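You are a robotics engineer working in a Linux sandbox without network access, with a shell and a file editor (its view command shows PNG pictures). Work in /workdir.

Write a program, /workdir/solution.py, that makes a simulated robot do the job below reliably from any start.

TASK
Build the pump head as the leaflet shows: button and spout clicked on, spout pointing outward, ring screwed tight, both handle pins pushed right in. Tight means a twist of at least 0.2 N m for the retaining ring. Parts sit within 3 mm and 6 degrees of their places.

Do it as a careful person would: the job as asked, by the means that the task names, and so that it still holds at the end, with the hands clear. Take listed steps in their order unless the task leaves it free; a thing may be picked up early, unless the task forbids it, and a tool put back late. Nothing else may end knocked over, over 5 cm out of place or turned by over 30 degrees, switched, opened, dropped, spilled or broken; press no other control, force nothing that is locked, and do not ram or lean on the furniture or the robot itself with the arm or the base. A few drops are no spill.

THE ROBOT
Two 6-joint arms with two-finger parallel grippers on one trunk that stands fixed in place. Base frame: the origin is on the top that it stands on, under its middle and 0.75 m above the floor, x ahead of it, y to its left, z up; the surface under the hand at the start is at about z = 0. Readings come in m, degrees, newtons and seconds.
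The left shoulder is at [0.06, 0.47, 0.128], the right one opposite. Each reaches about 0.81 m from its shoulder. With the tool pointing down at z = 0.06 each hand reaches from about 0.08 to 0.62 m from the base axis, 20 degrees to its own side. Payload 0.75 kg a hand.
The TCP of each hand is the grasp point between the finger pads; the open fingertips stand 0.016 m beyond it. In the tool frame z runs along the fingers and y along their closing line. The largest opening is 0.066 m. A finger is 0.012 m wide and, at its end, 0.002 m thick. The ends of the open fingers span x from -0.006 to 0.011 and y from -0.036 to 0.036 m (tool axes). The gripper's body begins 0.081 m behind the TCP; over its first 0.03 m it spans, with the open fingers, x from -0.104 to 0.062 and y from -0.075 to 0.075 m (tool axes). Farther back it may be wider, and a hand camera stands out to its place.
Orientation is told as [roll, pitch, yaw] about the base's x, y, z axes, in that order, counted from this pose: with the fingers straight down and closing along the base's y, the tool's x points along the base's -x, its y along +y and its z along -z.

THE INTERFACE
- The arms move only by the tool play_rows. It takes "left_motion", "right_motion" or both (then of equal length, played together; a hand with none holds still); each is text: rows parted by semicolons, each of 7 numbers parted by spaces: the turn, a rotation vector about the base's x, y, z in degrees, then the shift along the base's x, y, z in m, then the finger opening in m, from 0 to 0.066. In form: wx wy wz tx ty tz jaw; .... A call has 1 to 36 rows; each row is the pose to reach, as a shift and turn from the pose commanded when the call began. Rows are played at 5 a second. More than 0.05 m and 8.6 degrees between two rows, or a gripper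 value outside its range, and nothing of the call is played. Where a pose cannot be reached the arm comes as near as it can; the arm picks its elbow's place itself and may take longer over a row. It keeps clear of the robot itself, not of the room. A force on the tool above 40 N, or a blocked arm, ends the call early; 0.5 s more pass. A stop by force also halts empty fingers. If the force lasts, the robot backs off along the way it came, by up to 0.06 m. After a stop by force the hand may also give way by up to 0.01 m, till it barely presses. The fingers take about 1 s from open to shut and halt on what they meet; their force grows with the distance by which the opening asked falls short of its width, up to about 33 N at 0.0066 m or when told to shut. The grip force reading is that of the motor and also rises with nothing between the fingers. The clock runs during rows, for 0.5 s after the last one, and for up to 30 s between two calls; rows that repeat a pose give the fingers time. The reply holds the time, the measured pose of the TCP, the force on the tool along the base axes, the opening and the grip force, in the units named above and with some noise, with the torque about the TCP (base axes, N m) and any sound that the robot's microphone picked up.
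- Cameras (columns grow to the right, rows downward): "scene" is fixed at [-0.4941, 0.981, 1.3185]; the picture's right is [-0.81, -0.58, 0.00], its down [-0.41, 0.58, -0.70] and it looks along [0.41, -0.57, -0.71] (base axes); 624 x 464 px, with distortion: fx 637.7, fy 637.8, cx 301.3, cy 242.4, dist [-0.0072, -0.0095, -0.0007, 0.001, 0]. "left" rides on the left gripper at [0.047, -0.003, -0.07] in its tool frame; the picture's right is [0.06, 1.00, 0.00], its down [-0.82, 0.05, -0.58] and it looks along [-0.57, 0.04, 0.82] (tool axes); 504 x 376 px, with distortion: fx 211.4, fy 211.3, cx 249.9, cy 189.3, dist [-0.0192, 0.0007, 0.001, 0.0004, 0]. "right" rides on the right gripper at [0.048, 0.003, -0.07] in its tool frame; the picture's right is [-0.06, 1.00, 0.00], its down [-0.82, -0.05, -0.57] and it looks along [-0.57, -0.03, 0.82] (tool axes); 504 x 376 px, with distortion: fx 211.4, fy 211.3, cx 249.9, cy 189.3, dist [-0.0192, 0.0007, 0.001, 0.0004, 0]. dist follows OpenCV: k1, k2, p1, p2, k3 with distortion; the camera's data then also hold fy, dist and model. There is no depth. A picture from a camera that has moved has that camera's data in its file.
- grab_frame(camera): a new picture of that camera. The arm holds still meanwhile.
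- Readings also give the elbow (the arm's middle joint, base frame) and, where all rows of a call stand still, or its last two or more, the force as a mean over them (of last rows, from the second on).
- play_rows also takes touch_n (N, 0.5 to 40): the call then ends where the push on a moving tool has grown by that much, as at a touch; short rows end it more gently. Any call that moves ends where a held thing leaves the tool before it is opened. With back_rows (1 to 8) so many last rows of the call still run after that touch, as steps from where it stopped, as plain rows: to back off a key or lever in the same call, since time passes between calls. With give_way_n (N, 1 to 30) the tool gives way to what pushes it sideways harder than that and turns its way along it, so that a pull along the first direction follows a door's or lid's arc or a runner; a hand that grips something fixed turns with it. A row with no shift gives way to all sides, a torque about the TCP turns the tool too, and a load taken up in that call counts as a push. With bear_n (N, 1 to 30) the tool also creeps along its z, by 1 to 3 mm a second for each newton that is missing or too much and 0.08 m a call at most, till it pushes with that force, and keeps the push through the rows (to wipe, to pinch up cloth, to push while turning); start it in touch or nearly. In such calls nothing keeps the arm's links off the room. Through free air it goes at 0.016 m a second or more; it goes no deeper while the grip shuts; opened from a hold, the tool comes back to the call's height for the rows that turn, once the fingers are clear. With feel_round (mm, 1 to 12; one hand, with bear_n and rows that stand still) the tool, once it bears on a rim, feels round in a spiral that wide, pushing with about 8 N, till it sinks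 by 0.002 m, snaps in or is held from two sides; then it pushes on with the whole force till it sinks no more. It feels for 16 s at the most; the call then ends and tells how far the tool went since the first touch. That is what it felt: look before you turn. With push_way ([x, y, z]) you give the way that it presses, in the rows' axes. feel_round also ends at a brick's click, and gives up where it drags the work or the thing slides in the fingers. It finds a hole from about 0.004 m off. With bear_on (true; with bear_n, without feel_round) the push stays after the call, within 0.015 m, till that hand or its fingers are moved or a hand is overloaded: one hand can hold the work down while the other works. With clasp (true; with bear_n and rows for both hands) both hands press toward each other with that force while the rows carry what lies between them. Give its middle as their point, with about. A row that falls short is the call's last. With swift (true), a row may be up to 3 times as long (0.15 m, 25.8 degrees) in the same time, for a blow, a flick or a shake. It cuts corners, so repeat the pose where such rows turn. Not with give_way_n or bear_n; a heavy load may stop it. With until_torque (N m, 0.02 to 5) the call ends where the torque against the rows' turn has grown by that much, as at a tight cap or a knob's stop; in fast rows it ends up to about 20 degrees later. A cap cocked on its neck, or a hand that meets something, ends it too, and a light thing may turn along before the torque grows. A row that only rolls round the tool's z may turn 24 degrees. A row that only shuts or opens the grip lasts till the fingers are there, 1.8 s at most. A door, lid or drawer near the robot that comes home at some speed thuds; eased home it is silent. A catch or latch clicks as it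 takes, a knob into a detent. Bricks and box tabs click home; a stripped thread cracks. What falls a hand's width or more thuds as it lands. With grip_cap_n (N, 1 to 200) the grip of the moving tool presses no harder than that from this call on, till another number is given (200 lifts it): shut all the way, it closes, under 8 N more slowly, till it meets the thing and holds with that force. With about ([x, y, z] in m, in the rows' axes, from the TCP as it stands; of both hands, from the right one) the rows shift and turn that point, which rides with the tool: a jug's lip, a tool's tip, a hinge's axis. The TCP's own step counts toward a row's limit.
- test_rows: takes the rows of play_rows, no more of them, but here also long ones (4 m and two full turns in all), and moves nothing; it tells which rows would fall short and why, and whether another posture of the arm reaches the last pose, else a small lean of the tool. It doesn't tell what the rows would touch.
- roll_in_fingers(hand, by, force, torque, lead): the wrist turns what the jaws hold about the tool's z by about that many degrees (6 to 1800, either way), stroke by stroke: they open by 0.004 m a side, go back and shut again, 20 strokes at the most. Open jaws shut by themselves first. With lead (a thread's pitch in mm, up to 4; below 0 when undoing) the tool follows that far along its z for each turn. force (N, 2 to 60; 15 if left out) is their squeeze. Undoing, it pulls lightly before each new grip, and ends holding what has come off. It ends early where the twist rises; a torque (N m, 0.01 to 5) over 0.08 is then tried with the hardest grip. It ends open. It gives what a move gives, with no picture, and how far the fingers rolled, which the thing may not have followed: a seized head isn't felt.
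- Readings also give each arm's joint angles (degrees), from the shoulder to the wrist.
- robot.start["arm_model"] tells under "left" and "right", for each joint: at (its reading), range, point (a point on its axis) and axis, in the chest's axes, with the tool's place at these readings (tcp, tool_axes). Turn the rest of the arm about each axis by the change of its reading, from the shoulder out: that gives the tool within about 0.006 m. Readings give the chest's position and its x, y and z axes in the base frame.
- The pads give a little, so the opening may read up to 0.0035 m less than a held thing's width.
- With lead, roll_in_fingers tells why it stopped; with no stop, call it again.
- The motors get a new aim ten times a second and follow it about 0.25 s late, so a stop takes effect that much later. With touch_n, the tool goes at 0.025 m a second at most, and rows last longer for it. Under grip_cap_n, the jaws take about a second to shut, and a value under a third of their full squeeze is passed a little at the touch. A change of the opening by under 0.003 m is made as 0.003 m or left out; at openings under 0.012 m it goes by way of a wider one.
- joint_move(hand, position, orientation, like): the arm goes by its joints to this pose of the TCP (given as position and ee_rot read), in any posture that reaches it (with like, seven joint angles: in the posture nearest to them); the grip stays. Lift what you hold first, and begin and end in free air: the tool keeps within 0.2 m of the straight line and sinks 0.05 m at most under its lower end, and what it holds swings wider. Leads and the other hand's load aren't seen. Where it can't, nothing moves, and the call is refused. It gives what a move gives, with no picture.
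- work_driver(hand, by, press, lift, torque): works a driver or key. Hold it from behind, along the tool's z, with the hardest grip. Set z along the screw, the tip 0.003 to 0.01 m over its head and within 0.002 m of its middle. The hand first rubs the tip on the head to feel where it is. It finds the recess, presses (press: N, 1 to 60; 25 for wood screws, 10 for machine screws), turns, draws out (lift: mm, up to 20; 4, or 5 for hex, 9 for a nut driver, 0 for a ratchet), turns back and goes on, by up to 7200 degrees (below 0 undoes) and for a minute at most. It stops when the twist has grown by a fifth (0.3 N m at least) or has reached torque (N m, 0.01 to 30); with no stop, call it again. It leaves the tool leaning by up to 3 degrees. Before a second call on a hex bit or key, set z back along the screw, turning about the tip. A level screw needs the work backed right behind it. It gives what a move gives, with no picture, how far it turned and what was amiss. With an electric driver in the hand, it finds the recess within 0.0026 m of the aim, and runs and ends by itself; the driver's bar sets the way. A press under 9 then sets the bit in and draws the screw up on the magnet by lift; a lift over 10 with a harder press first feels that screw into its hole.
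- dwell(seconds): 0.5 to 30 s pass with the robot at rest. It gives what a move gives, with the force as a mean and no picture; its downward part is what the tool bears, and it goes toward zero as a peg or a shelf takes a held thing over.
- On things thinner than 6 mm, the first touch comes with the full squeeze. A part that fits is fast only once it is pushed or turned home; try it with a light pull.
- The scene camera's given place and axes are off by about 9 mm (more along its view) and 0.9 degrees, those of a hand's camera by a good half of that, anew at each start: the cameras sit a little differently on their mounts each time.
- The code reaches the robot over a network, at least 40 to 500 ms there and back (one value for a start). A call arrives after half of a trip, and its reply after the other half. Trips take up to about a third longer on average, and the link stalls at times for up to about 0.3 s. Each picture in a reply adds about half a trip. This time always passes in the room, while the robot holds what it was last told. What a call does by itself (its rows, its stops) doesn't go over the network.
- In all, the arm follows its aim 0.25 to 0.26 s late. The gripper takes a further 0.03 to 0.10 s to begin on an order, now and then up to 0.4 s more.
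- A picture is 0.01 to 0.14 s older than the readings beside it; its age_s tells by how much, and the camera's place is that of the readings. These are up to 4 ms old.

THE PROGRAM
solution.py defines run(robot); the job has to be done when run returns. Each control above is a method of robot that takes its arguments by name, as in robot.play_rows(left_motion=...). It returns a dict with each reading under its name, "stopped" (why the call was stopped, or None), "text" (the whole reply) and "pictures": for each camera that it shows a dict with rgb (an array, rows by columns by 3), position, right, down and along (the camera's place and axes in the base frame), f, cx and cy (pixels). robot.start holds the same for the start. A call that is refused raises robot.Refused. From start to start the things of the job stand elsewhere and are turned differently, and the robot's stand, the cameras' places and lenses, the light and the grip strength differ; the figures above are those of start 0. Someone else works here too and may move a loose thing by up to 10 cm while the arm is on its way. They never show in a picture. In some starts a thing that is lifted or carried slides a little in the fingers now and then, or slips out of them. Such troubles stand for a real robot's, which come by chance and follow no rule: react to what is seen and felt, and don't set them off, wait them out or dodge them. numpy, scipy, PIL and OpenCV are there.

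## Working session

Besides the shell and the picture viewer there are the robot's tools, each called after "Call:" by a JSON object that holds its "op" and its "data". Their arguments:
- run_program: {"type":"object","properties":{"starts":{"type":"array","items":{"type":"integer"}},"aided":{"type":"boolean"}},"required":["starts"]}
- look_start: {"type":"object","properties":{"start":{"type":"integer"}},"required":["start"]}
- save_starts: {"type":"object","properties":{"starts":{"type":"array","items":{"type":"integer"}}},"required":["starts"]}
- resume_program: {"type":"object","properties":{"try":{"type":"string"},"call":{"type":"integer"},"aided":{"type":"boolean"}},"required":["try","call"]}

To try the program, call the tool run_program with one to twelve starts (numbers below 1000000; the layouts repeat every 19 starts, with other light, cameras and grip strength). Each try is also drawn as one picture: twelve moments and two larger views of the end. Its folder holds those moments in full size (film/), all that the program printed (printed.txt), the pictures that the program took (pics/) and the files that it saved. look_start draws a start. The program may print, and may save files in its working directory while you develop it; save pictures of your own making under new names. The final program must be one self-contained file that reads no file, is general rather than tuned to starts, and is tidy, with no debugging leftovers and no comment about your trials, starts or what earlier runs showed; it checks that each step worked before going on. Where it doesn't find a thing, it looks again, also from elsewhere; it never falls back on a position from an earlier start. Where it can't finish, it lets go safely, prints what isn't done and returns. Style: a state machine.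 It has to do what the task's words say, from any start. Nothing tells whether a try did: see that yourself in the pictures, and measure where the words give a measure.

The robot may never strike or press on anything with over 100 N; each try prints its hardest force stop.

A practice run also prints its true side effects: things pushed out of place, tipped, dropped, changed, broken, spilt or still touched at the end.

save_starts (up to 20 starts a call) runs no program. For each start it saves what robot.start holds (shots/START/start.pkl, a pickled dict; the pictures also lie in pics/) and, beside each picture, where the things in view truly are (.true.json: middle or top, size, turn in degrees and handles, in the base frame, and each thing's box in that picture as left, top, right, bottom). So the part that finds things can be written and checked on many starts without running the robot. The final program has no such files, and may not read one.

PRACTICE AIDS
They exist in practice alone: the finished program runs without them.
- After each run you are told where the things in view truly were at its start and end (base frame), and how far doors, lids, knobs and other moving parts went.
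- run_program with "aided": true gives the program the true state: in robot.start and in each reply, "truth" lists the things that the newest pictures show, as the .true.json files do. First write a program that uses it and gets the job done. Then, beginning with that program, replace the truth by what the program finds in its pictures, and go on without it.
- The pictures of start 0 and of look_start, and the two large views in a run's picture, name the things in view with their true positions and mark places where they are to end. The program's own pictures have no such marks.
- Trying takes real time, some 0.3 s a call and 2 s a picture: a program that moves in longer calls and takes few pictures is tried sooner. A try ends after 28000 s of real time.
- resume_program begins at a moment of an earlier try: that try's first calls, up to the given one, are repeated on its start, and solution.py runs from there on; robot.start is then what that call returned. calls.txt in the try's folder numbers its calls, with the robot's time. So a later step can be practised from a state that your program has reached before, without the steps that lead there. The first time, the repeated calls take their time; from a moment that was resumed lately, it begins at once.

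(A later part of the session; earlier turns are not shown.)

```bash
cd /workdir; cat src/70_arm.py src/75_grips.py
```

```text
# ------------------------------------------------------------------------------------------- the arms

OPEN = 66
STIFFNESS = np.array([165, 265, 280, 52, 120, 20])            # N m for each radian that a joint is held back
JOINT_SETS = [3, 4, 5], [0, 3, 4, 5], [0, 2, 3, 4, 5], [0, 1, 3, 4, 5], [0, 1, 2, 3, 4, 5]   # the finest first


class Trouble(Exception):
    """A step did not go as it should."""


class Lost(Trouble):
    """A thing is not where it was thought to be."""

    def __init__(self, thing):
        super().__init__(f'the {thing.kind} is not where it was')
        thing.lost = True


class Arm(Eye):
    """A soft arm. Its joints rest below their aim and stick, so each aim has to lead its joint."""

    def __init__(self, robot, name):
        super().__init__(name, robot.start)
        self.robot, self.other = robot, None
        self.load = self.grip = None                         # the thing in the hand and the grip on it
        self.taken = self.held = None                        # the grip's site in the tool's frame, when last sure and now
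        self.asked, self.aim, self.clicks = OPEN, None, 0
        self.way_out = None                                  # while the hand is in a tight place: the pose to leave by
        self.read(robot.start)

    def read(self, reply):
        self.q = backward(self.side, read_pose(reply, self.name))
        self.opening = reply[self.name + '_gripper_width'] / MM
        self.force = np.array(reply.get(self.name + '_mean force') or reply[self.name + '_contact_force'])
        self.torque, self.squeeze = np.array(reply[self.name + '_torque']), reply[self.name + '_grip_force']

    def pose(self):
        return self.tool(self.q)

    def point(self):
        """The load's pose in the tool's frame."""
        return self.held @ inverse(self.grip.site)

    def dots(self):
        """Dots on the hand and its load."""
        dots = apply(self.pose(), hand_dots(round(self.opening)))
        return np.vstack([dots, apply(self.pose() @ self.point(), self.load.shape.dots[::5])]) if self.load else dots

    def load_box(self):
        """The box round the load in the tool's frame, in millimetres."""
        if self.load:
            corners = apply(self.point(), self.load.shape.corners) / MM
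            return np.array([corners.min(0), corners.max(0)])

    def look(self, camera=None):
        """A new view, from where the joints put the camera or from where it is known to be."""
        view = self.view(self.robot.grab_frame(camera=self.name)['pictures'][self.name], self.q, self.opening)
        view.camera = camera or view.camera
        beside = hand(round(self.other.opening)).triangles(inverse(view.camera.value) @ self.other.pose())
        view.cover(np.vstack([view.covers, beside]))
        return view

    def hand_sights(self, view, camera):
        """The sights of this hand, which rides with its camera, in a view of the other hand."""
        def slim_part(points, contour):
            return contour & (points[:, 2] > -45 * MM)
        tool = inverse(self.mount.value)
        return [Sight(view, shape, camera, tool @ shift(y=side * self.opening / 2), choose=slim_part, most=MOST / 2)
                for side, shape in FINGERS.items()] + [Sight(view, HAND_BODY, camera, tool, weight=0)]

    # ---- reach

    def readings(self, M):
        """The joint readings at which the tool truly stands at one or many poses, and their room in degrees."""
        q = backward(self.side, M)
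        q = 2 * q - self.true_joints(q)
        return q, np.minimum(q - LOWEST, HIGHEST - q) / DEG

    def joints(self, M):
        q, room = self.readings(M)
        return q if (room > 0).all() else None

    def strain(self, M):
        """How awkward one or many poses are, from 0 up; endless if out of reach."""
        q, room = self.readings(M)
        near_ends = ramp(room, np.array([4, 5, 35, 30, 15, 25]), 0) @ [2, 1, 3, 1, 1, 1]
        return np.where((room > [1, 1, 12, 2, 2, 2]).all(-1), near_ends + 0.5 * levers(q)[..., 1], np.inf)

    def raised(self, M, height):
        """The joint readings for the pose M, lifted till fingers and load are above a height, and leant if need be."""
        lowest = apply(M, np.vstack([TIP_Z * EZ, *([box_corners(self.load_box())] if self.load else [])]) * MM)[:, 2].min()
        outward = unit((M[:3, 3] - SHOULDER * [1, self.side, 1]) * [1, 1, 0])
        for lean in (0, 8, 16, 25, 35):
            q = self.joints(nudge(M, np.r_[EZ * max(0, height * MM - lowest), np.cross(outward, EZ) * lean * DEG]))
            if q is not None:
                return q

    # ---- orders

    def lead(self, q, way):
        """How far the aim has to lie from q to move each joint one way (-1 or 1), or to leave it at rest (0)."""
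        load = levers(q)
        sag = np.array([0, 0.16, 0, 0, 0, 0]) + load * [0, 1.7, 0.47, 0.31, 0.16, 0]
        stick = np.array([0.13, 0.47, 0.38, 0.13, 0.2, 0.14]) + abs(load) * [0, 0.94, 0, 0, 0, 0]
        return (way * stick - sag) * DEG

    def home(self, q):
        """Goes to some joint readings by an absolute order, after which the aim is known exactly."""
        aim = q + self.lead(q, 0)
        M = forward(self.side, aim)
        angles = Rotation.from_matrix(M[:3, :3] @ DOWN[:3, :3]).as_euler('xyz', degrees=True)
        self.note(self.robot.joint_move(hand=self.name, position=M[:3, 3].tolist(), orientation=angles.tolist()), aim)

    def rows(self, aims):
        start = forward(self.side, self.aim)
        steps = [gap(forward(self.side, q), start) for q in aims]
        return ';'.join('%.4f %.4f %.4f %.6f %.6f %.6f %.4f' % (*d[3:] / DEG, *d[:3], self.asked * MM) for d in steps)

    def play(self, aims, opening=None, others=None, **options):
        """Sends the aims as rows of one call, with the other arm's if there are any."""
        self.asked = self.asked if opening is None else min(opening, OPEN)
        orders = {self: aims, self.other: others} if others else {self: aims}
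        reply = self.robot.play_rows(**{arm.name + '_motion': arm.rows(a) for arm, a in orders.items()}, **options)
        self.other.read(reply)
        for arm, a in orders.items():
            arm.note(reply, a[-1])
        self.clicks += len(re.findall('snap|click', reply['text']))
        if self.load and ('left the tool' in str(reply['stopped']) or self.opening < 0.4 * self.grip.width):
            raise Lost(self.drop())
        if reply['stopped']:
            raise Trouble(f"the {self.name} arm was stopped: {reply['stopped']}")

    def note(self, reply, aim):
        self.read(reply)
        if reply['stopped']:
            self.aim = self.q.copy()
        elif re.search('out of reach|f[ae]ll short', reply['text']):
            self.aim = self.q + self.lead(self.q, 0)
        else:
            self.aim = np.array(aim)

    def drop(self):
        """Notes that the load has left the hand, and where; returns it."""
        thing, self.load = self.load, None
        thing.value = self.pose() @ self.point()
        return thing

    # ---- moves

    def step(self, change, rows=1):
        """Moves the joints by a small change and leaves them at rest."""
        q, way = self.q, ways(change)
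        aims = [q + change * k / rows + self.lead(q, way) for k in [*range(rows + 1), rows, rows]]
        self.play(aims + [q + change + self.lead(q, 0)])

    def settle(self, goal, tolerance, point=np.eye(4), tries=8):
        """Steps till a pose that rides with the tool is at the goal, within a tolerance along the goal's axes."""
        scale = np.kron(np.eye(2), goal[:3, :3].T) / (UNITS * tolerance)[:, None]
        extra = np.zeros(6)
        for _ in range(tries):
            miss = scale @ gap(goal, self.pose() @ point)
            if abs(miss).max() < 1:
                return
            slopes = scale @ jacobian(self.side, self.true_joints(self.q), point)
            for joints in JOINT_SETS:
                change = np.zeros(6)
                change[joints] = np.linalg.lstsq(slopes[:, joints], miss, rcond=None)[0]
                if abs(miss - slopes @ change).max() < 0.75:
                    break
            if abs(change).max() > 12 * DEG:
                raise Trouble(f'the {self.name} arm is far from its goal')
            before = self.q
            self.step(change + extra * ways(change), 1 + int(abs(change).max() / (2 * DEG)))
            stuck = (change != 0) & (abs(self.q - before) < 0.04 * DEG)
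            extra = np.where(stuck, np.minimum(extra + 0.07 * DEG, 0.3 * DEG), 0)

    def follow(self, path, opening=None, **options):
        """Plays a path of joint readings and leaves the joints at rest."""
        path = np.array([self.q, *path])
        way = ways(np.diff(path, axis=0))
        aims = [q + self.lead(q, w) for q, w in zip([*path, path[-1], path[-1]], [way[0], *way, way[-1], 0])]
        for part in np.array_split(aims, (len(aims) + 13) // 14):
            self.play(part, opening, **options)

    def swing(self, *corners, opening=None):
        """Goes through some joint readings, from each to the next on the shortest way of the joints."""
        self.follow(joint_path([self.q, *corners]), opening, swift=True)

    def line(self, M, opening=None, speed=15):
        """Goes to the pose M on a straight line, by up to speed mm a row."""
        start = self.pose()
        d = gap(M, start)
        rows = int(1.3 * max(np.linalg.norm(d[:3]) / MM / speed, np.linalg.norm(d[3:]) / DEG / 5)) + 1
        path, room = self.readings(np.array([nudge(start, d * f) for f in eased(rows)]))
        if not (room > -0.8).all():
            raise Trouble(f'the {self.name} arm cannot reach there')
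        self.follow(path, opening)

    def leave(self):
        """Goes straight out of a tight place."""
        M, self.way_out = self.way_out, None
        self.line(M, speed=8)

    def pushing(self, force, point):
        """Aims that build up a force (N, base axes) at a pose that rides with the tool, and keep it a while."""
        q, slopes = self.q, jacobian(self.side, self.true_joints(self.q), point)
        way = ways(np.linalg.solve(slopes, np.r_[unit(force) * 2 * MM, 0, 0, 0]))
        return [q + self.lead(q, way) + slopes[:3].T @ force / STIFFNESS * min(1, k / 5) for k in range(8)]

    def easing(self):
        """Aims that take all push off the tool."""
        return list(np.linspace(self.aim, self.q + self.lead(self.q, 0), 4)[1:])

    def fingers(self, opening):
        """Moves the fingers alone."""
        self.play([self.aim] * 3, opening)


def ways(change):
    return np.clip(change / (0.02 * DEG), -1, 1)


def joint_path(corners):
    """The rows of joint readings on a way through some corners, slower at each of them."""
    path = []
    for a, b in zip(corners, corners[1:]):
        turned = np.abs(b - a) / DEG
        if turned.max() > 0.01:
            rows = int(max(turned @ [0.21, 0.21, 0.17, 0.08, 0.08, 0], turned.sum() / 11)) + 2
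            path += [a + (b - a) * f for f in eased(rows)]
    return path or corners[-1:]


def eased(n):
    """n fractions of a way, with a soft start and a soft end."""
    t = np.arange(1, n + 1) / n
    return t - 0.6 * np.sin(2 * np.pi * t) / (2 * np.pi)
# ---------------------------------------------------------------------------------------------- grips

PAD_X, TIP_Z = 2.5, 16                                       # the middle and the end of the pads in the tool's frame
SPINS = np.arange(0, 360, 15)


class Grip:
    """A way to take a part: the pads close on a site whose z is a cylinder's axis, and reach past it by a depth."""

    def __init__(self, site, width, depth, spin=0, pitch=0, pad=PAD_X):
        self.site, self.width = site @ turn(EZ, spin), width
        self.held = shift(pad, 0, TIP_Z - depth) @ inverse(turn(EY, pitch) @ DOWN)       # the site in the tool's frame
        self.tool = self.site @ inverse(self.held)                                       # the tool in the part's frame
        self.wide = np.clip(width + 9, 13.5, OPEN)


def grips(site, width, depth, pitches=(0, 10, 20), spins=SPINS):
    """Families of grips, pitched either way; those of one family differ only by a turn about the site's axis."""
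    pitches = sorted({sign * pitch for pitch in pitches for sign in (1, -1)} - {-180})
    return [[Grip(site, width, depth, spin, pitch) for spin in spins] for pitch in pitches]


def singly(families):
    return [[grip] for family in families for grip in family]


def flanks(site, width, depth, spin=90, pitches=(90,)):
    """Grips from the flat sides of the spout."""
    return singly(grips(site, width, depth, pitches, [side + a for side in (spin, spin + 180) for a in (0, -12, 12)]))


FITTING = {                                                  # grips with which a part can go to its place
    'housing': grips(shift(z=50), 53.6, 3.5),
    'pump': grips(shift(z=60), 59.8, 6),
    'valve': grips(shift(z=29), 9.8, 4, (0, 10, 20, 30)),
    'spring': grips(shift(z=29), 23, 4, (0, 10, 20, 30)),
    'bellows': grips(shift(z=42.5), 11, 3.3),
    'button': grips(shift(z=11), 40, 5),
    'ring': grips(shift(z=11), 59.8, 6),
    'spout': singly(grips(shift(z=27), 16.8, 5, spins=(0, 180))),
    'handle': singly(grips(shift(-69.9, 0, 8), 12.6, 4.5, spins=(90, 270))),
    'pin': grips(shift(z=30.5), 12.6, 4, (60, 70, 80))[3:],
}
SHIFTING = {                                                 # grips with which it can be laid elsewhere or passed on
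    'valve': grips(shift(z=5), 5.2, 2.3, (65, 90, 115, 180)) + grips(shift(z=26), 9.8, 3, (45, 75, 105)),
    'spring': grips(shift(z=7), 23, 4, (65, 90, 115)) + grips(shift(z=27), 23, 4, (45,)),
    'bellows': grips(shift(z=14), 47.8, 5, (65, 90, 115, 160, 180)) + grips(shift(z=28), 47.8, 4, (0, 30, 40, 48, 54)),
    'button': grips(shift(z=8), 41, 4, (135, 155, 180)) + grips(shift(z=11), 40, 4, (30, 40, 50)),
    'ring': grips(shift(z=8), 59.8, 4, (135, 155, 180)) + grips(shift(z=11), 59.8, 4, (30, 40, 50)),
    'spout': sum((flanks(shift(x, 0, 26.8) @ ON_SIDE, 8.6, 4) for x in (19, 26, 31)), [])
             + flanks(shift(45, 0, 15) @ turn(EY, -19), 8.6, 4) + flanks(shift(z=5), 9.4, 4)
             + flanks(shift(z=17.5) @ ON_SIDE, 35, 4),
    'handle': singly(grips(shift(-69.9, 0, 8), 12.6, 4, (35, 50), (90, 270)))
              + singly(sum((grips(shift(-30, y, 8), 12.6, 4, (0, 20, 40), (0, 180)) for y in (47.7, -47.7)), [])),
    'pin': grips(shift(z=31), 12.6, 4, (0, 45)) + grips(shift(z=7), 4.4, 2, (65, 90, 115, 180)),
}


def box_gap(points, box):
    return np.maximum(box[0] - points, points - box[1]).max(1)


def box_corners(box):
    return np.array(list(itertools.product(*box.T)))


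def clearance(M, dots, shut, opened, load=None, mat=0):
    """How many mm the hand at pose M, its fingers between two openings, keeps from the mat and from some dots."""
    boxes = [*HAND_BOXES] + ([] if load is None else [load])
    tips = box_corners(np.array([(-2, -opened / 2 - 2, TIP_Z), (8, opened / 2 + 2, TIP_Z)]))
    least = apply(M, np.vstack([tips, *map(box_corners, boxes)]) * MM)[:, 2].min() / MM - mat
    points = apply(inverse(M), dots) / MM
    x, y, back = points[:, 0], abs(points[:, 1]), TIP_Z - points[:, 2]
    fingers = np.max([-back, back - 97, 0.94 * (-2 - 0.36 * back - x), x - 8 - 0.2 * back,
                      0.92 * (y - opened / 2 - 2 - 0.43 * back), shut / 2 + 0.1 * back - y], 0)
    return min(gaps.min(initial=least) for gaps in [fingers] + [box_gap(points, box) for box in boxes])


def cramped(M, dots, grip, opened, mat=0):
    """The cost of the lack of room for a grip; endless if the hand would run into something."""
    room = clearance(M, dots, grip.width, opened, mat=mat)
    return 2 * ramp(room, 7, 0) ** 2 + 3 * ramp(room, 0.5, -1) if room > -1 else np.inf
```

```bash
cd /workdir; cat src/80_bench.py src/82_plans.py
```

```text
# ------------------------------------------------------------------------------------------ the bench

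SURVEY = [(0, 220, 200, -120, 15), (15, 200, 240, -30, -10), (40, 280, 240, 0, -10), (70, 440, 240, -30, -10),
          (65, 420, 220, 50, 0), (40, 360, 220, -70, 10), (25, 250, 200, 100, 15)]
PARK = 5, 240, 240
SAFE_HEIGHT = 85                                             # above everything that may stand on the mat
SNUG = [0.8, 0.25, 1.2, 0.8, 0.8, 1.5]                       # how well a load's place in the fingers is known
SLIPPED = [3, 0.25, 3, 1, 10, 3]
LARGE = ['tray', 'housing', 'handle', 'ring', 'button', 'bellows']
SMALL = ['valve', 'pin', 'pin', 'spout', 'spring']


def lookouts(tilts, distances):
    """Tool poses from which the hand's camera looks at the origin."""
    to_tool = DOWN @ turn(EY, 15) @ shift(-47, 0, 70)
    return np.array([turn(EZ, around) @ turn(EY, tilt) @ shift(z=away) @ turn(EZ, roll) @ to_tool
                     for around in range(0, 360, 20) for tilt in tilts for away in distances
                     for roll in (0, 35, -35, 180, 145, -145)])


OVERLOOKS = lookouts((25, 40), (240, 280))


class LoadFit:
    """The load of a hand, as its own camera and maybe others show it."""

    def __init__(self, arm, own, views):
        self.arm, self.camera = arm, own.camera
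        self.site = Node(self.tool() @ arm.held)
        self.sights = [Sight(view, arm.load.shape, self.site, inverse(arm.grip.site), most=MOST,
                             choose=lambda points, contour: 1 + TIP[0] * (points[:, 2] < 2 * MM) * (arm.load.kind == 'pin')) for view in views]

    def tool(self):
        return self.camera.value @ inverse(self.arm.mount.value)

    def held(self):
        return inverse(self.tool()) @ self.site.value

    def tie(self, sigma):
        return Tie([self.site, self.camera], lambda: gap(self.held(), self.arm.taken) / (UNITS * sigma))

    def search(self, sights):
        """Tries the ways in which the load may have turned and slid between the pads, coarsely and then finely."""
        R, sights = self.tool()[:3, :3], self.sights + [s for s in sights if s.node is not self.site]
        self.site.value = self.tool() @ self.arm.taken
        for turns, reach, step, blur in ((range(-24, 25, 4), 6, 1, 1.5), (np.arange(-6, 7, 1.5), 3, 0.33, BLUR[0])):
            poses = [nudge(self.site.value, np.r_[0, 0, 0, R[:, 1] * a * DEG]) for a in turns]
            slide(sights, poses, grid((reach, step), (0, 1), (reach, step)) * MM @ R.T, blur=blur)

    def take_over(self, slipped):
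        arm = self.arm
        arm.held = self.held()
        arm.taken = arm.held if slipped else arm.taken
        arm.load.value = arm.pose() @ arm.point()


class Bench:
    """The two arms and the things before them."""

    def __init__(self, robot):
        self.robot = robot
        self.arms = left, right = [Arm(robot, name) for name in SIDES]
        left.other, right.other = right, left
        self.things = [Thing(kind) for kind in LARGE + SMALL]
        self.pump, self.fitted = self.thing('housing'), {}   # the fitted parts, with their poses in the housing
        self.part = None                                     # the part whose turn it is
        self.ground, self.scenery = np.ones(PLAN.shape[:2], np.uint8), np.zeros((0, 3))

    def thing(self, kind):
        return next((t for t in self.things if t.kind == kind), None)

    def holder(self, thing):
        return next((arm for arm in self.arms if arm.load and arm.load is thing), None)

    def free_arms(self):
        return [arm for arm in self.arms if not arm.load]

    def standing(self):
        return [t for t in self.things if not t.lost and not self.holder(t)]

    def join(self, thing, M):
        """Counts a part as one with the housing from now on, at a pose in the housing's frame."""
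        self.things.remove(thing)
        self.fitted[thing] = M
        self.reshape()

    def single_out(self, thing):
        """Counts a fitted part as a thing of its own again."""
        thing.value = self.pump.value @ self.fitted.pop(thing)
        self.things.append(thing)
        self.reshape()

    def reshape(self):
        outer = [(t.shape, M) for t, M in self.fitted.items() if t.kind not in ('valve', 'spring')]
        self.pump.shape = SHAPES['housing'].joined(outer)

    def obstacles(self, near=None, but=None):
        """Dots on all that a hand has to keep clear of; dense only about one place, if one is given."""
        dots = np.vstack([t.dots() for t in self.standing() if t is not but] + [self.scenery[:0]])
        if near is None:
            return np.vstack([dots[::5], self.scenery])
        away = np.linalg.norm(dots[:, :2] - near[:2], axis=1)
        scenery = self.scenery[np.linalg.norm(self.scenery[:, :2] - near[:2], axis=1) < 0.3]
        return np.vstack([dots[away < 0.07], dots[(away >= 0.07) & (away < 0.3)][::8], scenery])

    # ---- looking

    def sweep(self, arm):
        """Views of an arm's half of the bench; the arm begins and ends parked."""
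        views = []
        for place in SURVEY:
            arm.swing(arm.joints(polar(arm.side, *place)))
            views.append(arm.look())
        arm.swing(arm.joints(polar(arm.side, *PARK)))
        return views

    def take_stock(self):
        """Looks the bench over with both hand cameras, finds how the arms are off and where the things lie."""
        views = [arm.view(self.robot.start['pictures'][arm.name], arm.q, arm.opening) for arm in self.arms]
        for arm in self.arms:
            arm.home(arm.joints(polar(arm.side, *PARK)))
        for arm in self.arms:
            views += self.sweep(arm)
            arm.find_mount([view for view in views if view.eye is arm])
        line_up(views)
        for kinds, reaches in ((LARGE, (6, 4, 3)), (SMALL, (3, 2))):
            for thing in (t for t in self.things if t.kind in kinds):
                self.locate(thing, views)
                if thing.kind == 'tray':
                    self.ground = open_ground(views, self.standing())
            bundle(views, self.standing(), reaches)
        self.ground = open_ground(views, self.standing())
        self.scenery = scenery(self.ground)

    def locate(self, thing, views, within=np.inf, hints=()):
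        """Looks for a lost thing in some views, within a distance of where it was."""
        near = np.linalg.norm(PLAN - thing.centre()[:2], axis=2) < within
        found = find(thing, views, self.standing(), cv2.erode(self.ground, disc(0.01)) * near, hints)
        if found and found.score > 0.2:
            thing.value, thing.score, thing.lost = found.value, found.score, False
            if thing is self.pump:
                self.refit(thing, views, 4, None)

    def overlook(self, place, count):
        """Views of a place from above, from several sides, by the free hand that is best placed for it."""
        poses, views = pose(p=place * [1, 1, 0]) @ OVERLOOKS, []
        arm = min(self.free_arms(), key=lambda arm: np.percentile(arm.strain(poses).clip(0, 9), 20))
        self.park(arm.other)
        dots = np.vstack([self.obstacles(), arm.other.dots()])
        cameras, costs = (poses @ arm.mount.value)[:, :3, 3], arm.strain(poses)
        for _ in range(count):
            _, k = cheapest(costs, lambda k: 0 if clearance(poses[k], dots, OPEN, OPEN) > 15 else np.inf)
            if k is not None:
                self.travel(arm, poses[k], OPEN)
                views.append(arm.look())
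                costs = costs + 4 * ramp(np.linalg.norm(cameras - cameras[k], axis=1), 0.2, 0)
        return views

    def refit(self, thing, views, reach=12, turns=(0, -6, 6, -12, 12)):
        """Fits a thing to some views near where it was; returns False if they show that it is not there.

        With no turns to try, it may be turned any way."""
        for arm in self.arms:
            if arm.load and arm.load is not thing:
                arm.load.value = arm.pose() @ arm.point()
        before, sights = thing.value, sights_of(thing, views, [t for t in self.things if not t.lost])
        if len(paint_marks(sights)) < 4:
            return True
        if self.holder(thing):
            slide(sights, [before], grid(*[(min(reach, 6), 1)] * 3) * MM)
            adjust(sights, [tie(thing, thing.value.copy(), [3, 3, 3, 1.5, 1.5, 1.5])], (4, 2, 2))
        else:
            shifts = grid(*[(reach, 1 + reach / 40)] * 2, (3, 3)) * MM
            if turns is None:
                slide(sights, [before], shifts)
                orient(sights)
                turns, shifts = (0, -4, 4), grid((3, 1), (3, 1), (0, 1)) * MM
            upright = thing.kind in ROUND and abs(before[2, 2]) > 0.9
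            slide(sights, [thing.spun(a) for a in turns[:1 if upright else None]], shifts)
            adjust(sights, [thing.resting(sinking=3)], (4, 2, 2))
        if not shown(thing, sights):
            thing.value = before
        return thing.value is not before

    def fit(self, thing, *details, **more):
        if not self.refit(thing, *details, **more):
            thing.mirages.append(thing.centre())
            raise Lost(thing)

    def fit_load(self, arm, view):
        """Finds how the load sits in the fingers, from the hand's own picture."""
        load = LoadFit(arm, view, [view])
        sights = load.sights + [Sight(view, t.shape, fixed(t), weight=0) for t in self.standing() if t is self.pump]
        view.camera.free = False
        adjust(sights, [load.tie(SNUG)])
        load.take_over(improve(sights, [load.tie(SLIPPED)], lambda: load.search(sights), 0.1, load.sights))

    # ---- moving

    def travel(self, arm, M, opening=None, floor=SAFE_HEIGHT):
        """Takes the hand to a pose; on a long way the fingers and the load keep above a height."""
        goal, load = arm.joints(M), arm.load_box()
        if goal is None:
            raise Trouble(f'the {arm.name} arm cannot reach there')
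        dots = np.vstack([self.obstacles(), arm.other.dots()])
        widths = min(arm.opening, opening or OPEN), max(arm.opening, opening or 0)

        def room(q):
            return clearance(arm.tool(q), dots, *widths, load)

        needed = min(14, room(arm.q) - 1, room(goal) - 1)
        floor *= np.linalg.norm(gap(M, arm.pose())[:2]) > 0.04
        for height in (h for h in (0, 40, SAFE_HEIGHT, 105, 130, 160, 200, 240) if h >= floor):
            corners = [arm.raised(arm.pose(), height), arm.raised(M, height), goal]
            if all(q is not None for q in corners):
                path = joint_path([arm.q] + corners)
                if all(room(q) >= needed and room((q + r) / 2) >= needed for q, r in zip(path, [arm.q] + path)):
                    return arm.swing(*corners, opening=opening)
        raise Trouble(f'the {arm.name} arm finds no clear way')

    def park(self, arm):
        """Takes an arm out of the other one's way."""
        M = polar(arm.side, *PARK) @ shift(z=100 if arm.load else 0)
        if distance(arm.pose(), M) > 40:
            self.travel(arm, M)


def paint_marks(sights):
    return [mark for sight, others in (covering(sights) if sights else []) for mark in sight.paint_marks(others)]


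def shown(thing, sights):
    """Whether the pictures show a thing's edges and paints where it is thought to be."""
    thing.score, thing.paint = mean_score(sights), np.mean(paint_marks(sights) + [0])
    return thing.score > (0.22 if thing.kind == 'housing' else 0.27) and thing.paint > 0.35


def scenery(ground):
    """Dots on the robot's column and on a slope, as steep as the leaflet, that rises over all unknown ground."""
    depth = cv2.distanceTransform(1 - ground, cv2.DIST_L2, 3)[::5, ::5] * CELL
    k = (depth > 0) & (depth < 0.15) & (PLAN[::5, ::5, 0] > -0.08)
    column = [circle(np.interp(z, (0.065, 0.12), (0.05, 0.02)), 16) + z * EZ for z in np.arange(0, 0.4, 0.015)]
    return np.vstack([np.c_[PLAN[::5, ::5][k], 0.02 + 1.5 * depth[k]], *column])
# ------------------------------------------------------------------------------------------- planning

Fit = collections.namedtuple('Fit', 'seats entry stages tolerance')
FITS = {   # a part's seats in the housing; how far out along its axis it enters and is fed to; how well it is aimed
    'valve': Fit([shift(z=14)], 12, [4], [0.6, 0.6, 1, 1.5, 1.5, 30]),
    'spring': Fit([shift(z=20)], 9, [3], [0.8, 0.8, 1, 1.5, 1.5, 30]),
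    'bellows': Fit([shift(z=20)], 34, [28, 15, 1.5], [0.5, 0.5, 1, 0.7, 0.7, 30]),
    'button': Fit([shift(z=58)], 8, [2], [0.5, 0.5, 1, 1, 1, 30]),
    'ring': Fit([shift(z=52)], 10, [0.5], [0.5, 0.5, 1, 0.6, 0.6, 30]),
    'spout': Fit([shift(64.2, 0, 18.9)], 11, [6], [0.4, 0.4, 1, 1, 1, 1]),
    'handle': Fit([shift(-4, 0, 27.7)], 16.5, [13, 5, 0.5], [1, 0.4, 1, 0.6, 0.6, 0.5]),
    'pin': Fit([shift(0, s * 30, 35.3) @ turn(EX, -s * 90) for s in (1, -1)], 24, [20, 13, 7], [0.4, 0.4, 1, 1, 1, 30]),
}
APPROACH = shift(12, 0, -50)                                 # from a grip to the pose at which its thing is looked at
MIDDLE = np.array([0.27, 0, 0])                              # where both hands work with ease
STANCES = np.array([pose(p=MIDDLE + spot) @ turn(EZ, yaw)
                    for spot in grid((0.17, 0.02), (0.21, 0.02), (0, 1)) for yaw in range(0, 360, 30)])
MEETINGS = np.array([pose(p=MIDDLE + spot + EZ * z) @ turn(EZ, yaw) @ turn(EX, roll) @ turn(EY, pitch)
                     for spot in grid((0.1, 0.1), (0.1, 0.1), (0, 1)) for z in (0.09, 0.14, 0.2, 0.3)
                     for yaw, roll, pitch in grid((40, 20), (15, 15), (20, 20))])
LOOKOUTS = lookouts((30, 42, 54, 66), (140, 165, 200, 245, 300))
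PIN_HEAD = shift(z=35)

Route = collections.namedtuple('Route', 'cost arm grip tool first meeting')        # first: the other hand's grip, if any
Option = collections.namedtuple('Option', 'cost arm grip tool above seat route')   # poses in the housing's frame


def effort(arm, M):
    """The cost of one or many tool poses: the arm's strain and the tool's lean."""
    lean = np.arccos(np.clip(-M[..., 2, 2], -1, 1)) / DEG
    return arm.strain(M) + np.where(lean < 56, (lean / 25) ** 2, np.inf)


def price(option, stances):
    """The cost of an option with the pump at one or many poses."""
    return option.cost + effort(option.arm, stances @ option.tool) + 0.3 * option.arm.strain(stances @ option.above)


class Planner(Bench):
    """Chooses hands, grips and places."""

    def takings(self, thing, families):
        """For each free arm and each family of grips, the easiest way to take a thing where it lies."""
        dots, mat = self.obstacles(thing.centre(), thing), thing.lowest() / MM * (thing.lowest() < 5 * MM)
        for arm, family in itertools.product(self.free_arms(), families):
            tools = thing.value @ np.array([grip.tool for grip in family])
            cost, k = cheapest(effort(arm, tools) + 0.3 * arm.strain(tools @ APPROACH),
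                               lambda k: cramped(tools[k], dots, family[k], family[k].wide, mat))
            if k is not None:
                yield Route(cost, arm, family[k], family[k].tool, None, None)

    def holds(self, thing, families):
        """The ways to have a thing in a hand with a grip of some families, the easiest first."""
        arm = self.holder(thing)
        if arm:
            return [Route(0, arm, arm.grip, inverse(arm.point()), None, None) for f in families if arm.grip in f]
        return sorted(self.takings(thing, families), key=first)

    def passing(self, giving, grips):
        """The easiest way for the other hand to take a part over with one of some grips, or None."""
        giver, taker, dots = giving.arm, giving.arm.other, self.obstacles()
        fingers, best = apply(giving.tool, hand_dots(round(giving.grip.width + 6))), None
        for grip in grips:
            a, b = giving.tool[:3, 2], grip.tool[:3, 2]
            room = min(clearance(grip.tool @ back, fingers, grip.width, grip.wide, mat=-1000)
                       for back in (np.eye(4), APPROACH)) if angle(a, b) > 70 else 0
            least = 4 + giving.cost + 3 * ramp(room, 8, 2) + (angle(b, -EZ) / 25) ** 2
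            if room > 2 and (best is None or least < best.cost - 1):
                across = unit(b - a) * giver.side
                up = unit(np.cross(across, np.cross(0.01 * giving.tool[:3, 0] - a - b, across)))
                X = MEETINGS @ inverse(pose(np.c_[np.cross(across, up), across, up], grip.site[:3, 3]))
                hands = (giver, X @ giving.tool), (taker, X @ grip.tool), (taker, X @ grip.tool @ APPROACH)
                over_pump = ramp(np.linalg.norm(X[:, :2, 3] - self.pump.value[:2, 3], axis=1), 0.13, 0.06)
                cost, k = cheapest(sum(arm.strain(M) for arm, M in hands) + 6 * X[:, 2, 3] + over_pump, lambda k: max(
                    0 if clearance(M[k], dots, 0, OPEN) > 25 else np.inf for _, M in hands))
                if k is not None and (best is None or least + cost < best.cost):
                    best = Route(least + cost, taker, grip, grip.tool, giving.grip, X[k])
        return best

    def free_seats(self, kind):
        return [seat for seat in FITS[kind].seats
                if all(t.kind != kind or distance(M, seat) > 30 for t, M in self.fitted.items())]

    def fittings(self, thing):
        """The options for bringing a part to a free seat: at once, or else by way of the other hand."""
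        options = self.seatings(thing, self.holds(thing, FITTING[thing.kind]))
        if all(option.cost + (angle(option.tool[:3, 2], -EZ) / 25) ** 2 > 3 for option in options):
            givings = self.holds(thing, SHIFTING[thing.kind] + FITTING[thing.kind])
            for family in FITTING[thing.kind]:
                routes = filter(None, (self.passing(giving, family) for giving in givings))
                options += self.seatings(thing, sorted(itertools.islice(routes, 4), key=first)[:2])
        return options

    def seatings(self, thing, routes):
        fit, options, spins = FITS[thing.kind], [], SPINS if thing.kind in ROUND else [0]
        for route, seat, spin in itertools.product(routes, self.free_seats(thing.kind), spins):
            seat = seat @ turn(EZ, spin)
            tool, outside = seat @ shift(z=fit.stages[-1]) @ route.tool, seat @ shift(z=fit.entry + 9)
            if tool[2, 2] < -0.55:
                cost = route.cost / 2 + cramped(tool, self.pump.shape.dots, route.grip, route.grip.width + 4)
                above = shift(z=SAFE_HEIGHT + 6 - outside[2, 3] / MM) @ outside @ route.tool
                options.append(Option(cost, route.arm, route.grip, tool, above, seat, route))
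        return [option for option in options if option.cost < np.inf]

    def pokings(self, arm, seat):
        """The options for pushing on the head of a pin with an edge of the shut fingers."""
        head, options = seat @ PIN_HEAD, []
        for swing, lean, (spin, x) in itertools.product(range(-30, 31, 15), (30, 40, 50), ((0, 7.9), (180, -1.9))):
            edge = shift(x, 0, TIP_Z)
            tool = (pose(p=head[:3, 3]) @ turn(EZ, heading(head[:3, 2]) + swing) @ turn(EY, lean) @ turn(EZ, spin)
                    @ DOWN @ inverse(edge))
            above = pose(p=0.03 * head[:3, 2] + 0.05 * EZ) @ tool
            options.append(Option((swing / 30) ** 2 + (50 - lean) / 30, arm, Grip(edge, 0, 0), tool, above, seat, None))
        return options

    def easiest(self, options):
        """The cost of the best of some options with the pump where it stands, and that option."""
        def hindrance(k):
            option = options[k]
            M = self.pump.value @ option.tool
            tight = 0.5 * cramped(M, self.obstacles(M[:3, 3], self.pump), option.grip, option.grip.width + 4)
            return tight + (0.5 * max(0, self.lookout_for(option)[0] - 1.6) if option.route and tight < np.inf else 0)

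        cost, k = cheapest(np.array([price(option, self.pump.value) for option in options]), hindrance)
        return cost, None if k is None else options[k]

    def crowding(self, stances):
        """The cost of places for the pump that are out of the way or near other things."""
        dots, spots = self.obstacles(but=self.pump), stances[:, :2, 3]
        room = 118 if any(t.kind == 'ring' for t in self.fitted) else 90
        gaps = [cKDTree(dots[dots[:, 2] > low * MM, :2]).query(spots)[0] / MM - radius
                for low, radius in ((0, 60), (8.5, 80), (24, room), (120, 135))]
        return np.sum(((spots - MIDDLE[:2]) / 0.13) ** 2, 1) + 2 * ramp(np.min(gaps, 0), 12, -25), np.min(gaps[:2], 0)

    def trouble_at(self, stance, teams):
        """The cost of a step with the pump at some pose, with all that would hinder the hands and their sight."""
        now, self.pump.value = self.pump.value, stance
        cost = min(sum(self.easiest(role)[0] for role in team) for team in teams)
        self.pump.value = now
        return cost

    def pump_move(self, teams):
        """A better place for the pump, if moving it is worth while: arm, grip and goal; else None.

        Each team lists roles that have to be filled at once, and each role lists its options."""
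        stances = np.vstack([[self.pump.value], STANCES])
        costs, gaps = self.crowding(stances)
        staying = costs[0] + 2 * self.trouble_at(self.pump.value, teams)
        stances, costs = STANCES[gaps[1:] > 5], costs[1:][gaps[1:] > 5]
        least = np.min([sum(functools.reduce(np.minimum, (price(o, stances) for o in role), np.inf + costs)
                            for role in team) for team in teams], 0)
        families = FITTING['pump' if any(t.kind == 'ring' for t in self.fitted) else 'housing']
        routes = list(self.takings(self.pump, singly(families)))
        if not routes:
            return None
        carrying = 0.25 * np.array([route.cost + effort(route.arm, stances @ route.tool) for route in routes])
        costs += carrying.min(0) + 2 * np.linalg.norm(stances[:, :3, 3] - self.pump.value[:3, 3], axis=1)
        rough, best = costs + 2 * least, (staying - 2.5, None)
        for _ in range(16):
            k = rough.argmin()
            if rough[k] < best[0]:
                route, total = routes[carrying[:, k].argmin()], costs[k] + 2 * self.trouble_at(stances[k], teams)
                best = min(best, (total, (route.arm, route.grip, stances[k])), key=first)
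                rough[np.linalg.norm((stances - stances[k])[:, :2] * [1, 1, 1, 8], axis=(1, 2)) < 0.6] = np.inf
        return best[1]

    def lookout_for(self, option):
        """The cost of the pose from which the other hand best sees a part about to enter its seat, and that pose."""
        part, watcher, around = self.part.shape, option.arm.other, self.pump.dots()
        goal = self.pump.value @ option.seat @ shift(z=FITS[self.part.kind].entry + 2.5)
        M, target = goal @ option.route.tool, apply(goal, part.centre * [0, 0, 0.5])
        around = around[np.linalg.norm(around - target, axis=1) < 0.02 + part.radius]
        marks = np.vstack([apply(goal, part.dots[part.few]), around[np.linspace(0, len(around) - 1, 140).astype(int)]])
        covers = np.vstack([hand(round(option.grip.width)).triangles(M), part.triangles(goal),
                            self.pump.shape.triangles(self.pump.value)])
        worker = [apply(N, hand_dots(OPEN)) for N in (M, self.pump.value @ option.tool, self.pump.value @ option.above)]
        dots = np.vstack([self.obstacles(target), *worker])
        poses = pose(p=target) @ LOOKOUTS
        cameras = (poses @ watcher.mount.value)[:, :3, 3]

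        def unseen(k):
            if clearance(poses[k], dots, OPEN, OPEN) < 12:
                return np.inf
            seen = (~hidden(marks - cameras[k], covers - cameras[k])).reshape(2, -1).mean(1)
            return -0.7 * np.log(np.clip(seen / 0.35, 0.01, 1)).sum()

        blur = np.linalg.norm(cameras - target, axis=1) / (0.4 + abs(unit(cameras - target) @ M[:3, 1]))
        cost, k = cheapest(0.3 * watcher.strain(poses) + np.log(blur / 0.1), unseen)
        return cost, None if k is None else poses[k]

    def free_spot(self, arm):
        """A pose in which to lay the load on the bare mat, tilted as it is held, where it is easy to take again."""
        M, shape, dots = arm.pose() @ arm.point(), arm.load.shape, self.obstacles()
        M[:3, 3] -= apply(M, shape.centre) * [1, 1, 0] + apply(M, shape.corners)[:, 2].min() * EZ
        steps = grid((0.15, 0.03), (0.21, 0.03), (0, 1))
        spots = MIDDLE + 0.15 * arm.side * EY + steps
        free = cKDTree(dots[:, :2]).query(spots[:, :2])[0] - shape.radius
        costs = np.sum((steps / 0.12) ** 2, 1) + 10 * ramp(free, 0.05, 0) + arm.strain(np.array([pose(DOWN[:3, :3], p) for p in spots]))
        goals = np.array([pose(p=spot) @ turn(EZ, yaw) @ M for spot in spots for yaw in range(0, 360, 30)])
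        tools = goals @ inverse(arm.point())
        _, k = cheapest(np.repeat(costs, 12) + arm.strain(tools), lambda k: cramped(tools[k], dots, arm.grip, OPEN, -100))
        if k is None:
            raise Trouble(f'there is no free spot for the {arm.load.kind}')
        return goals[k]
```

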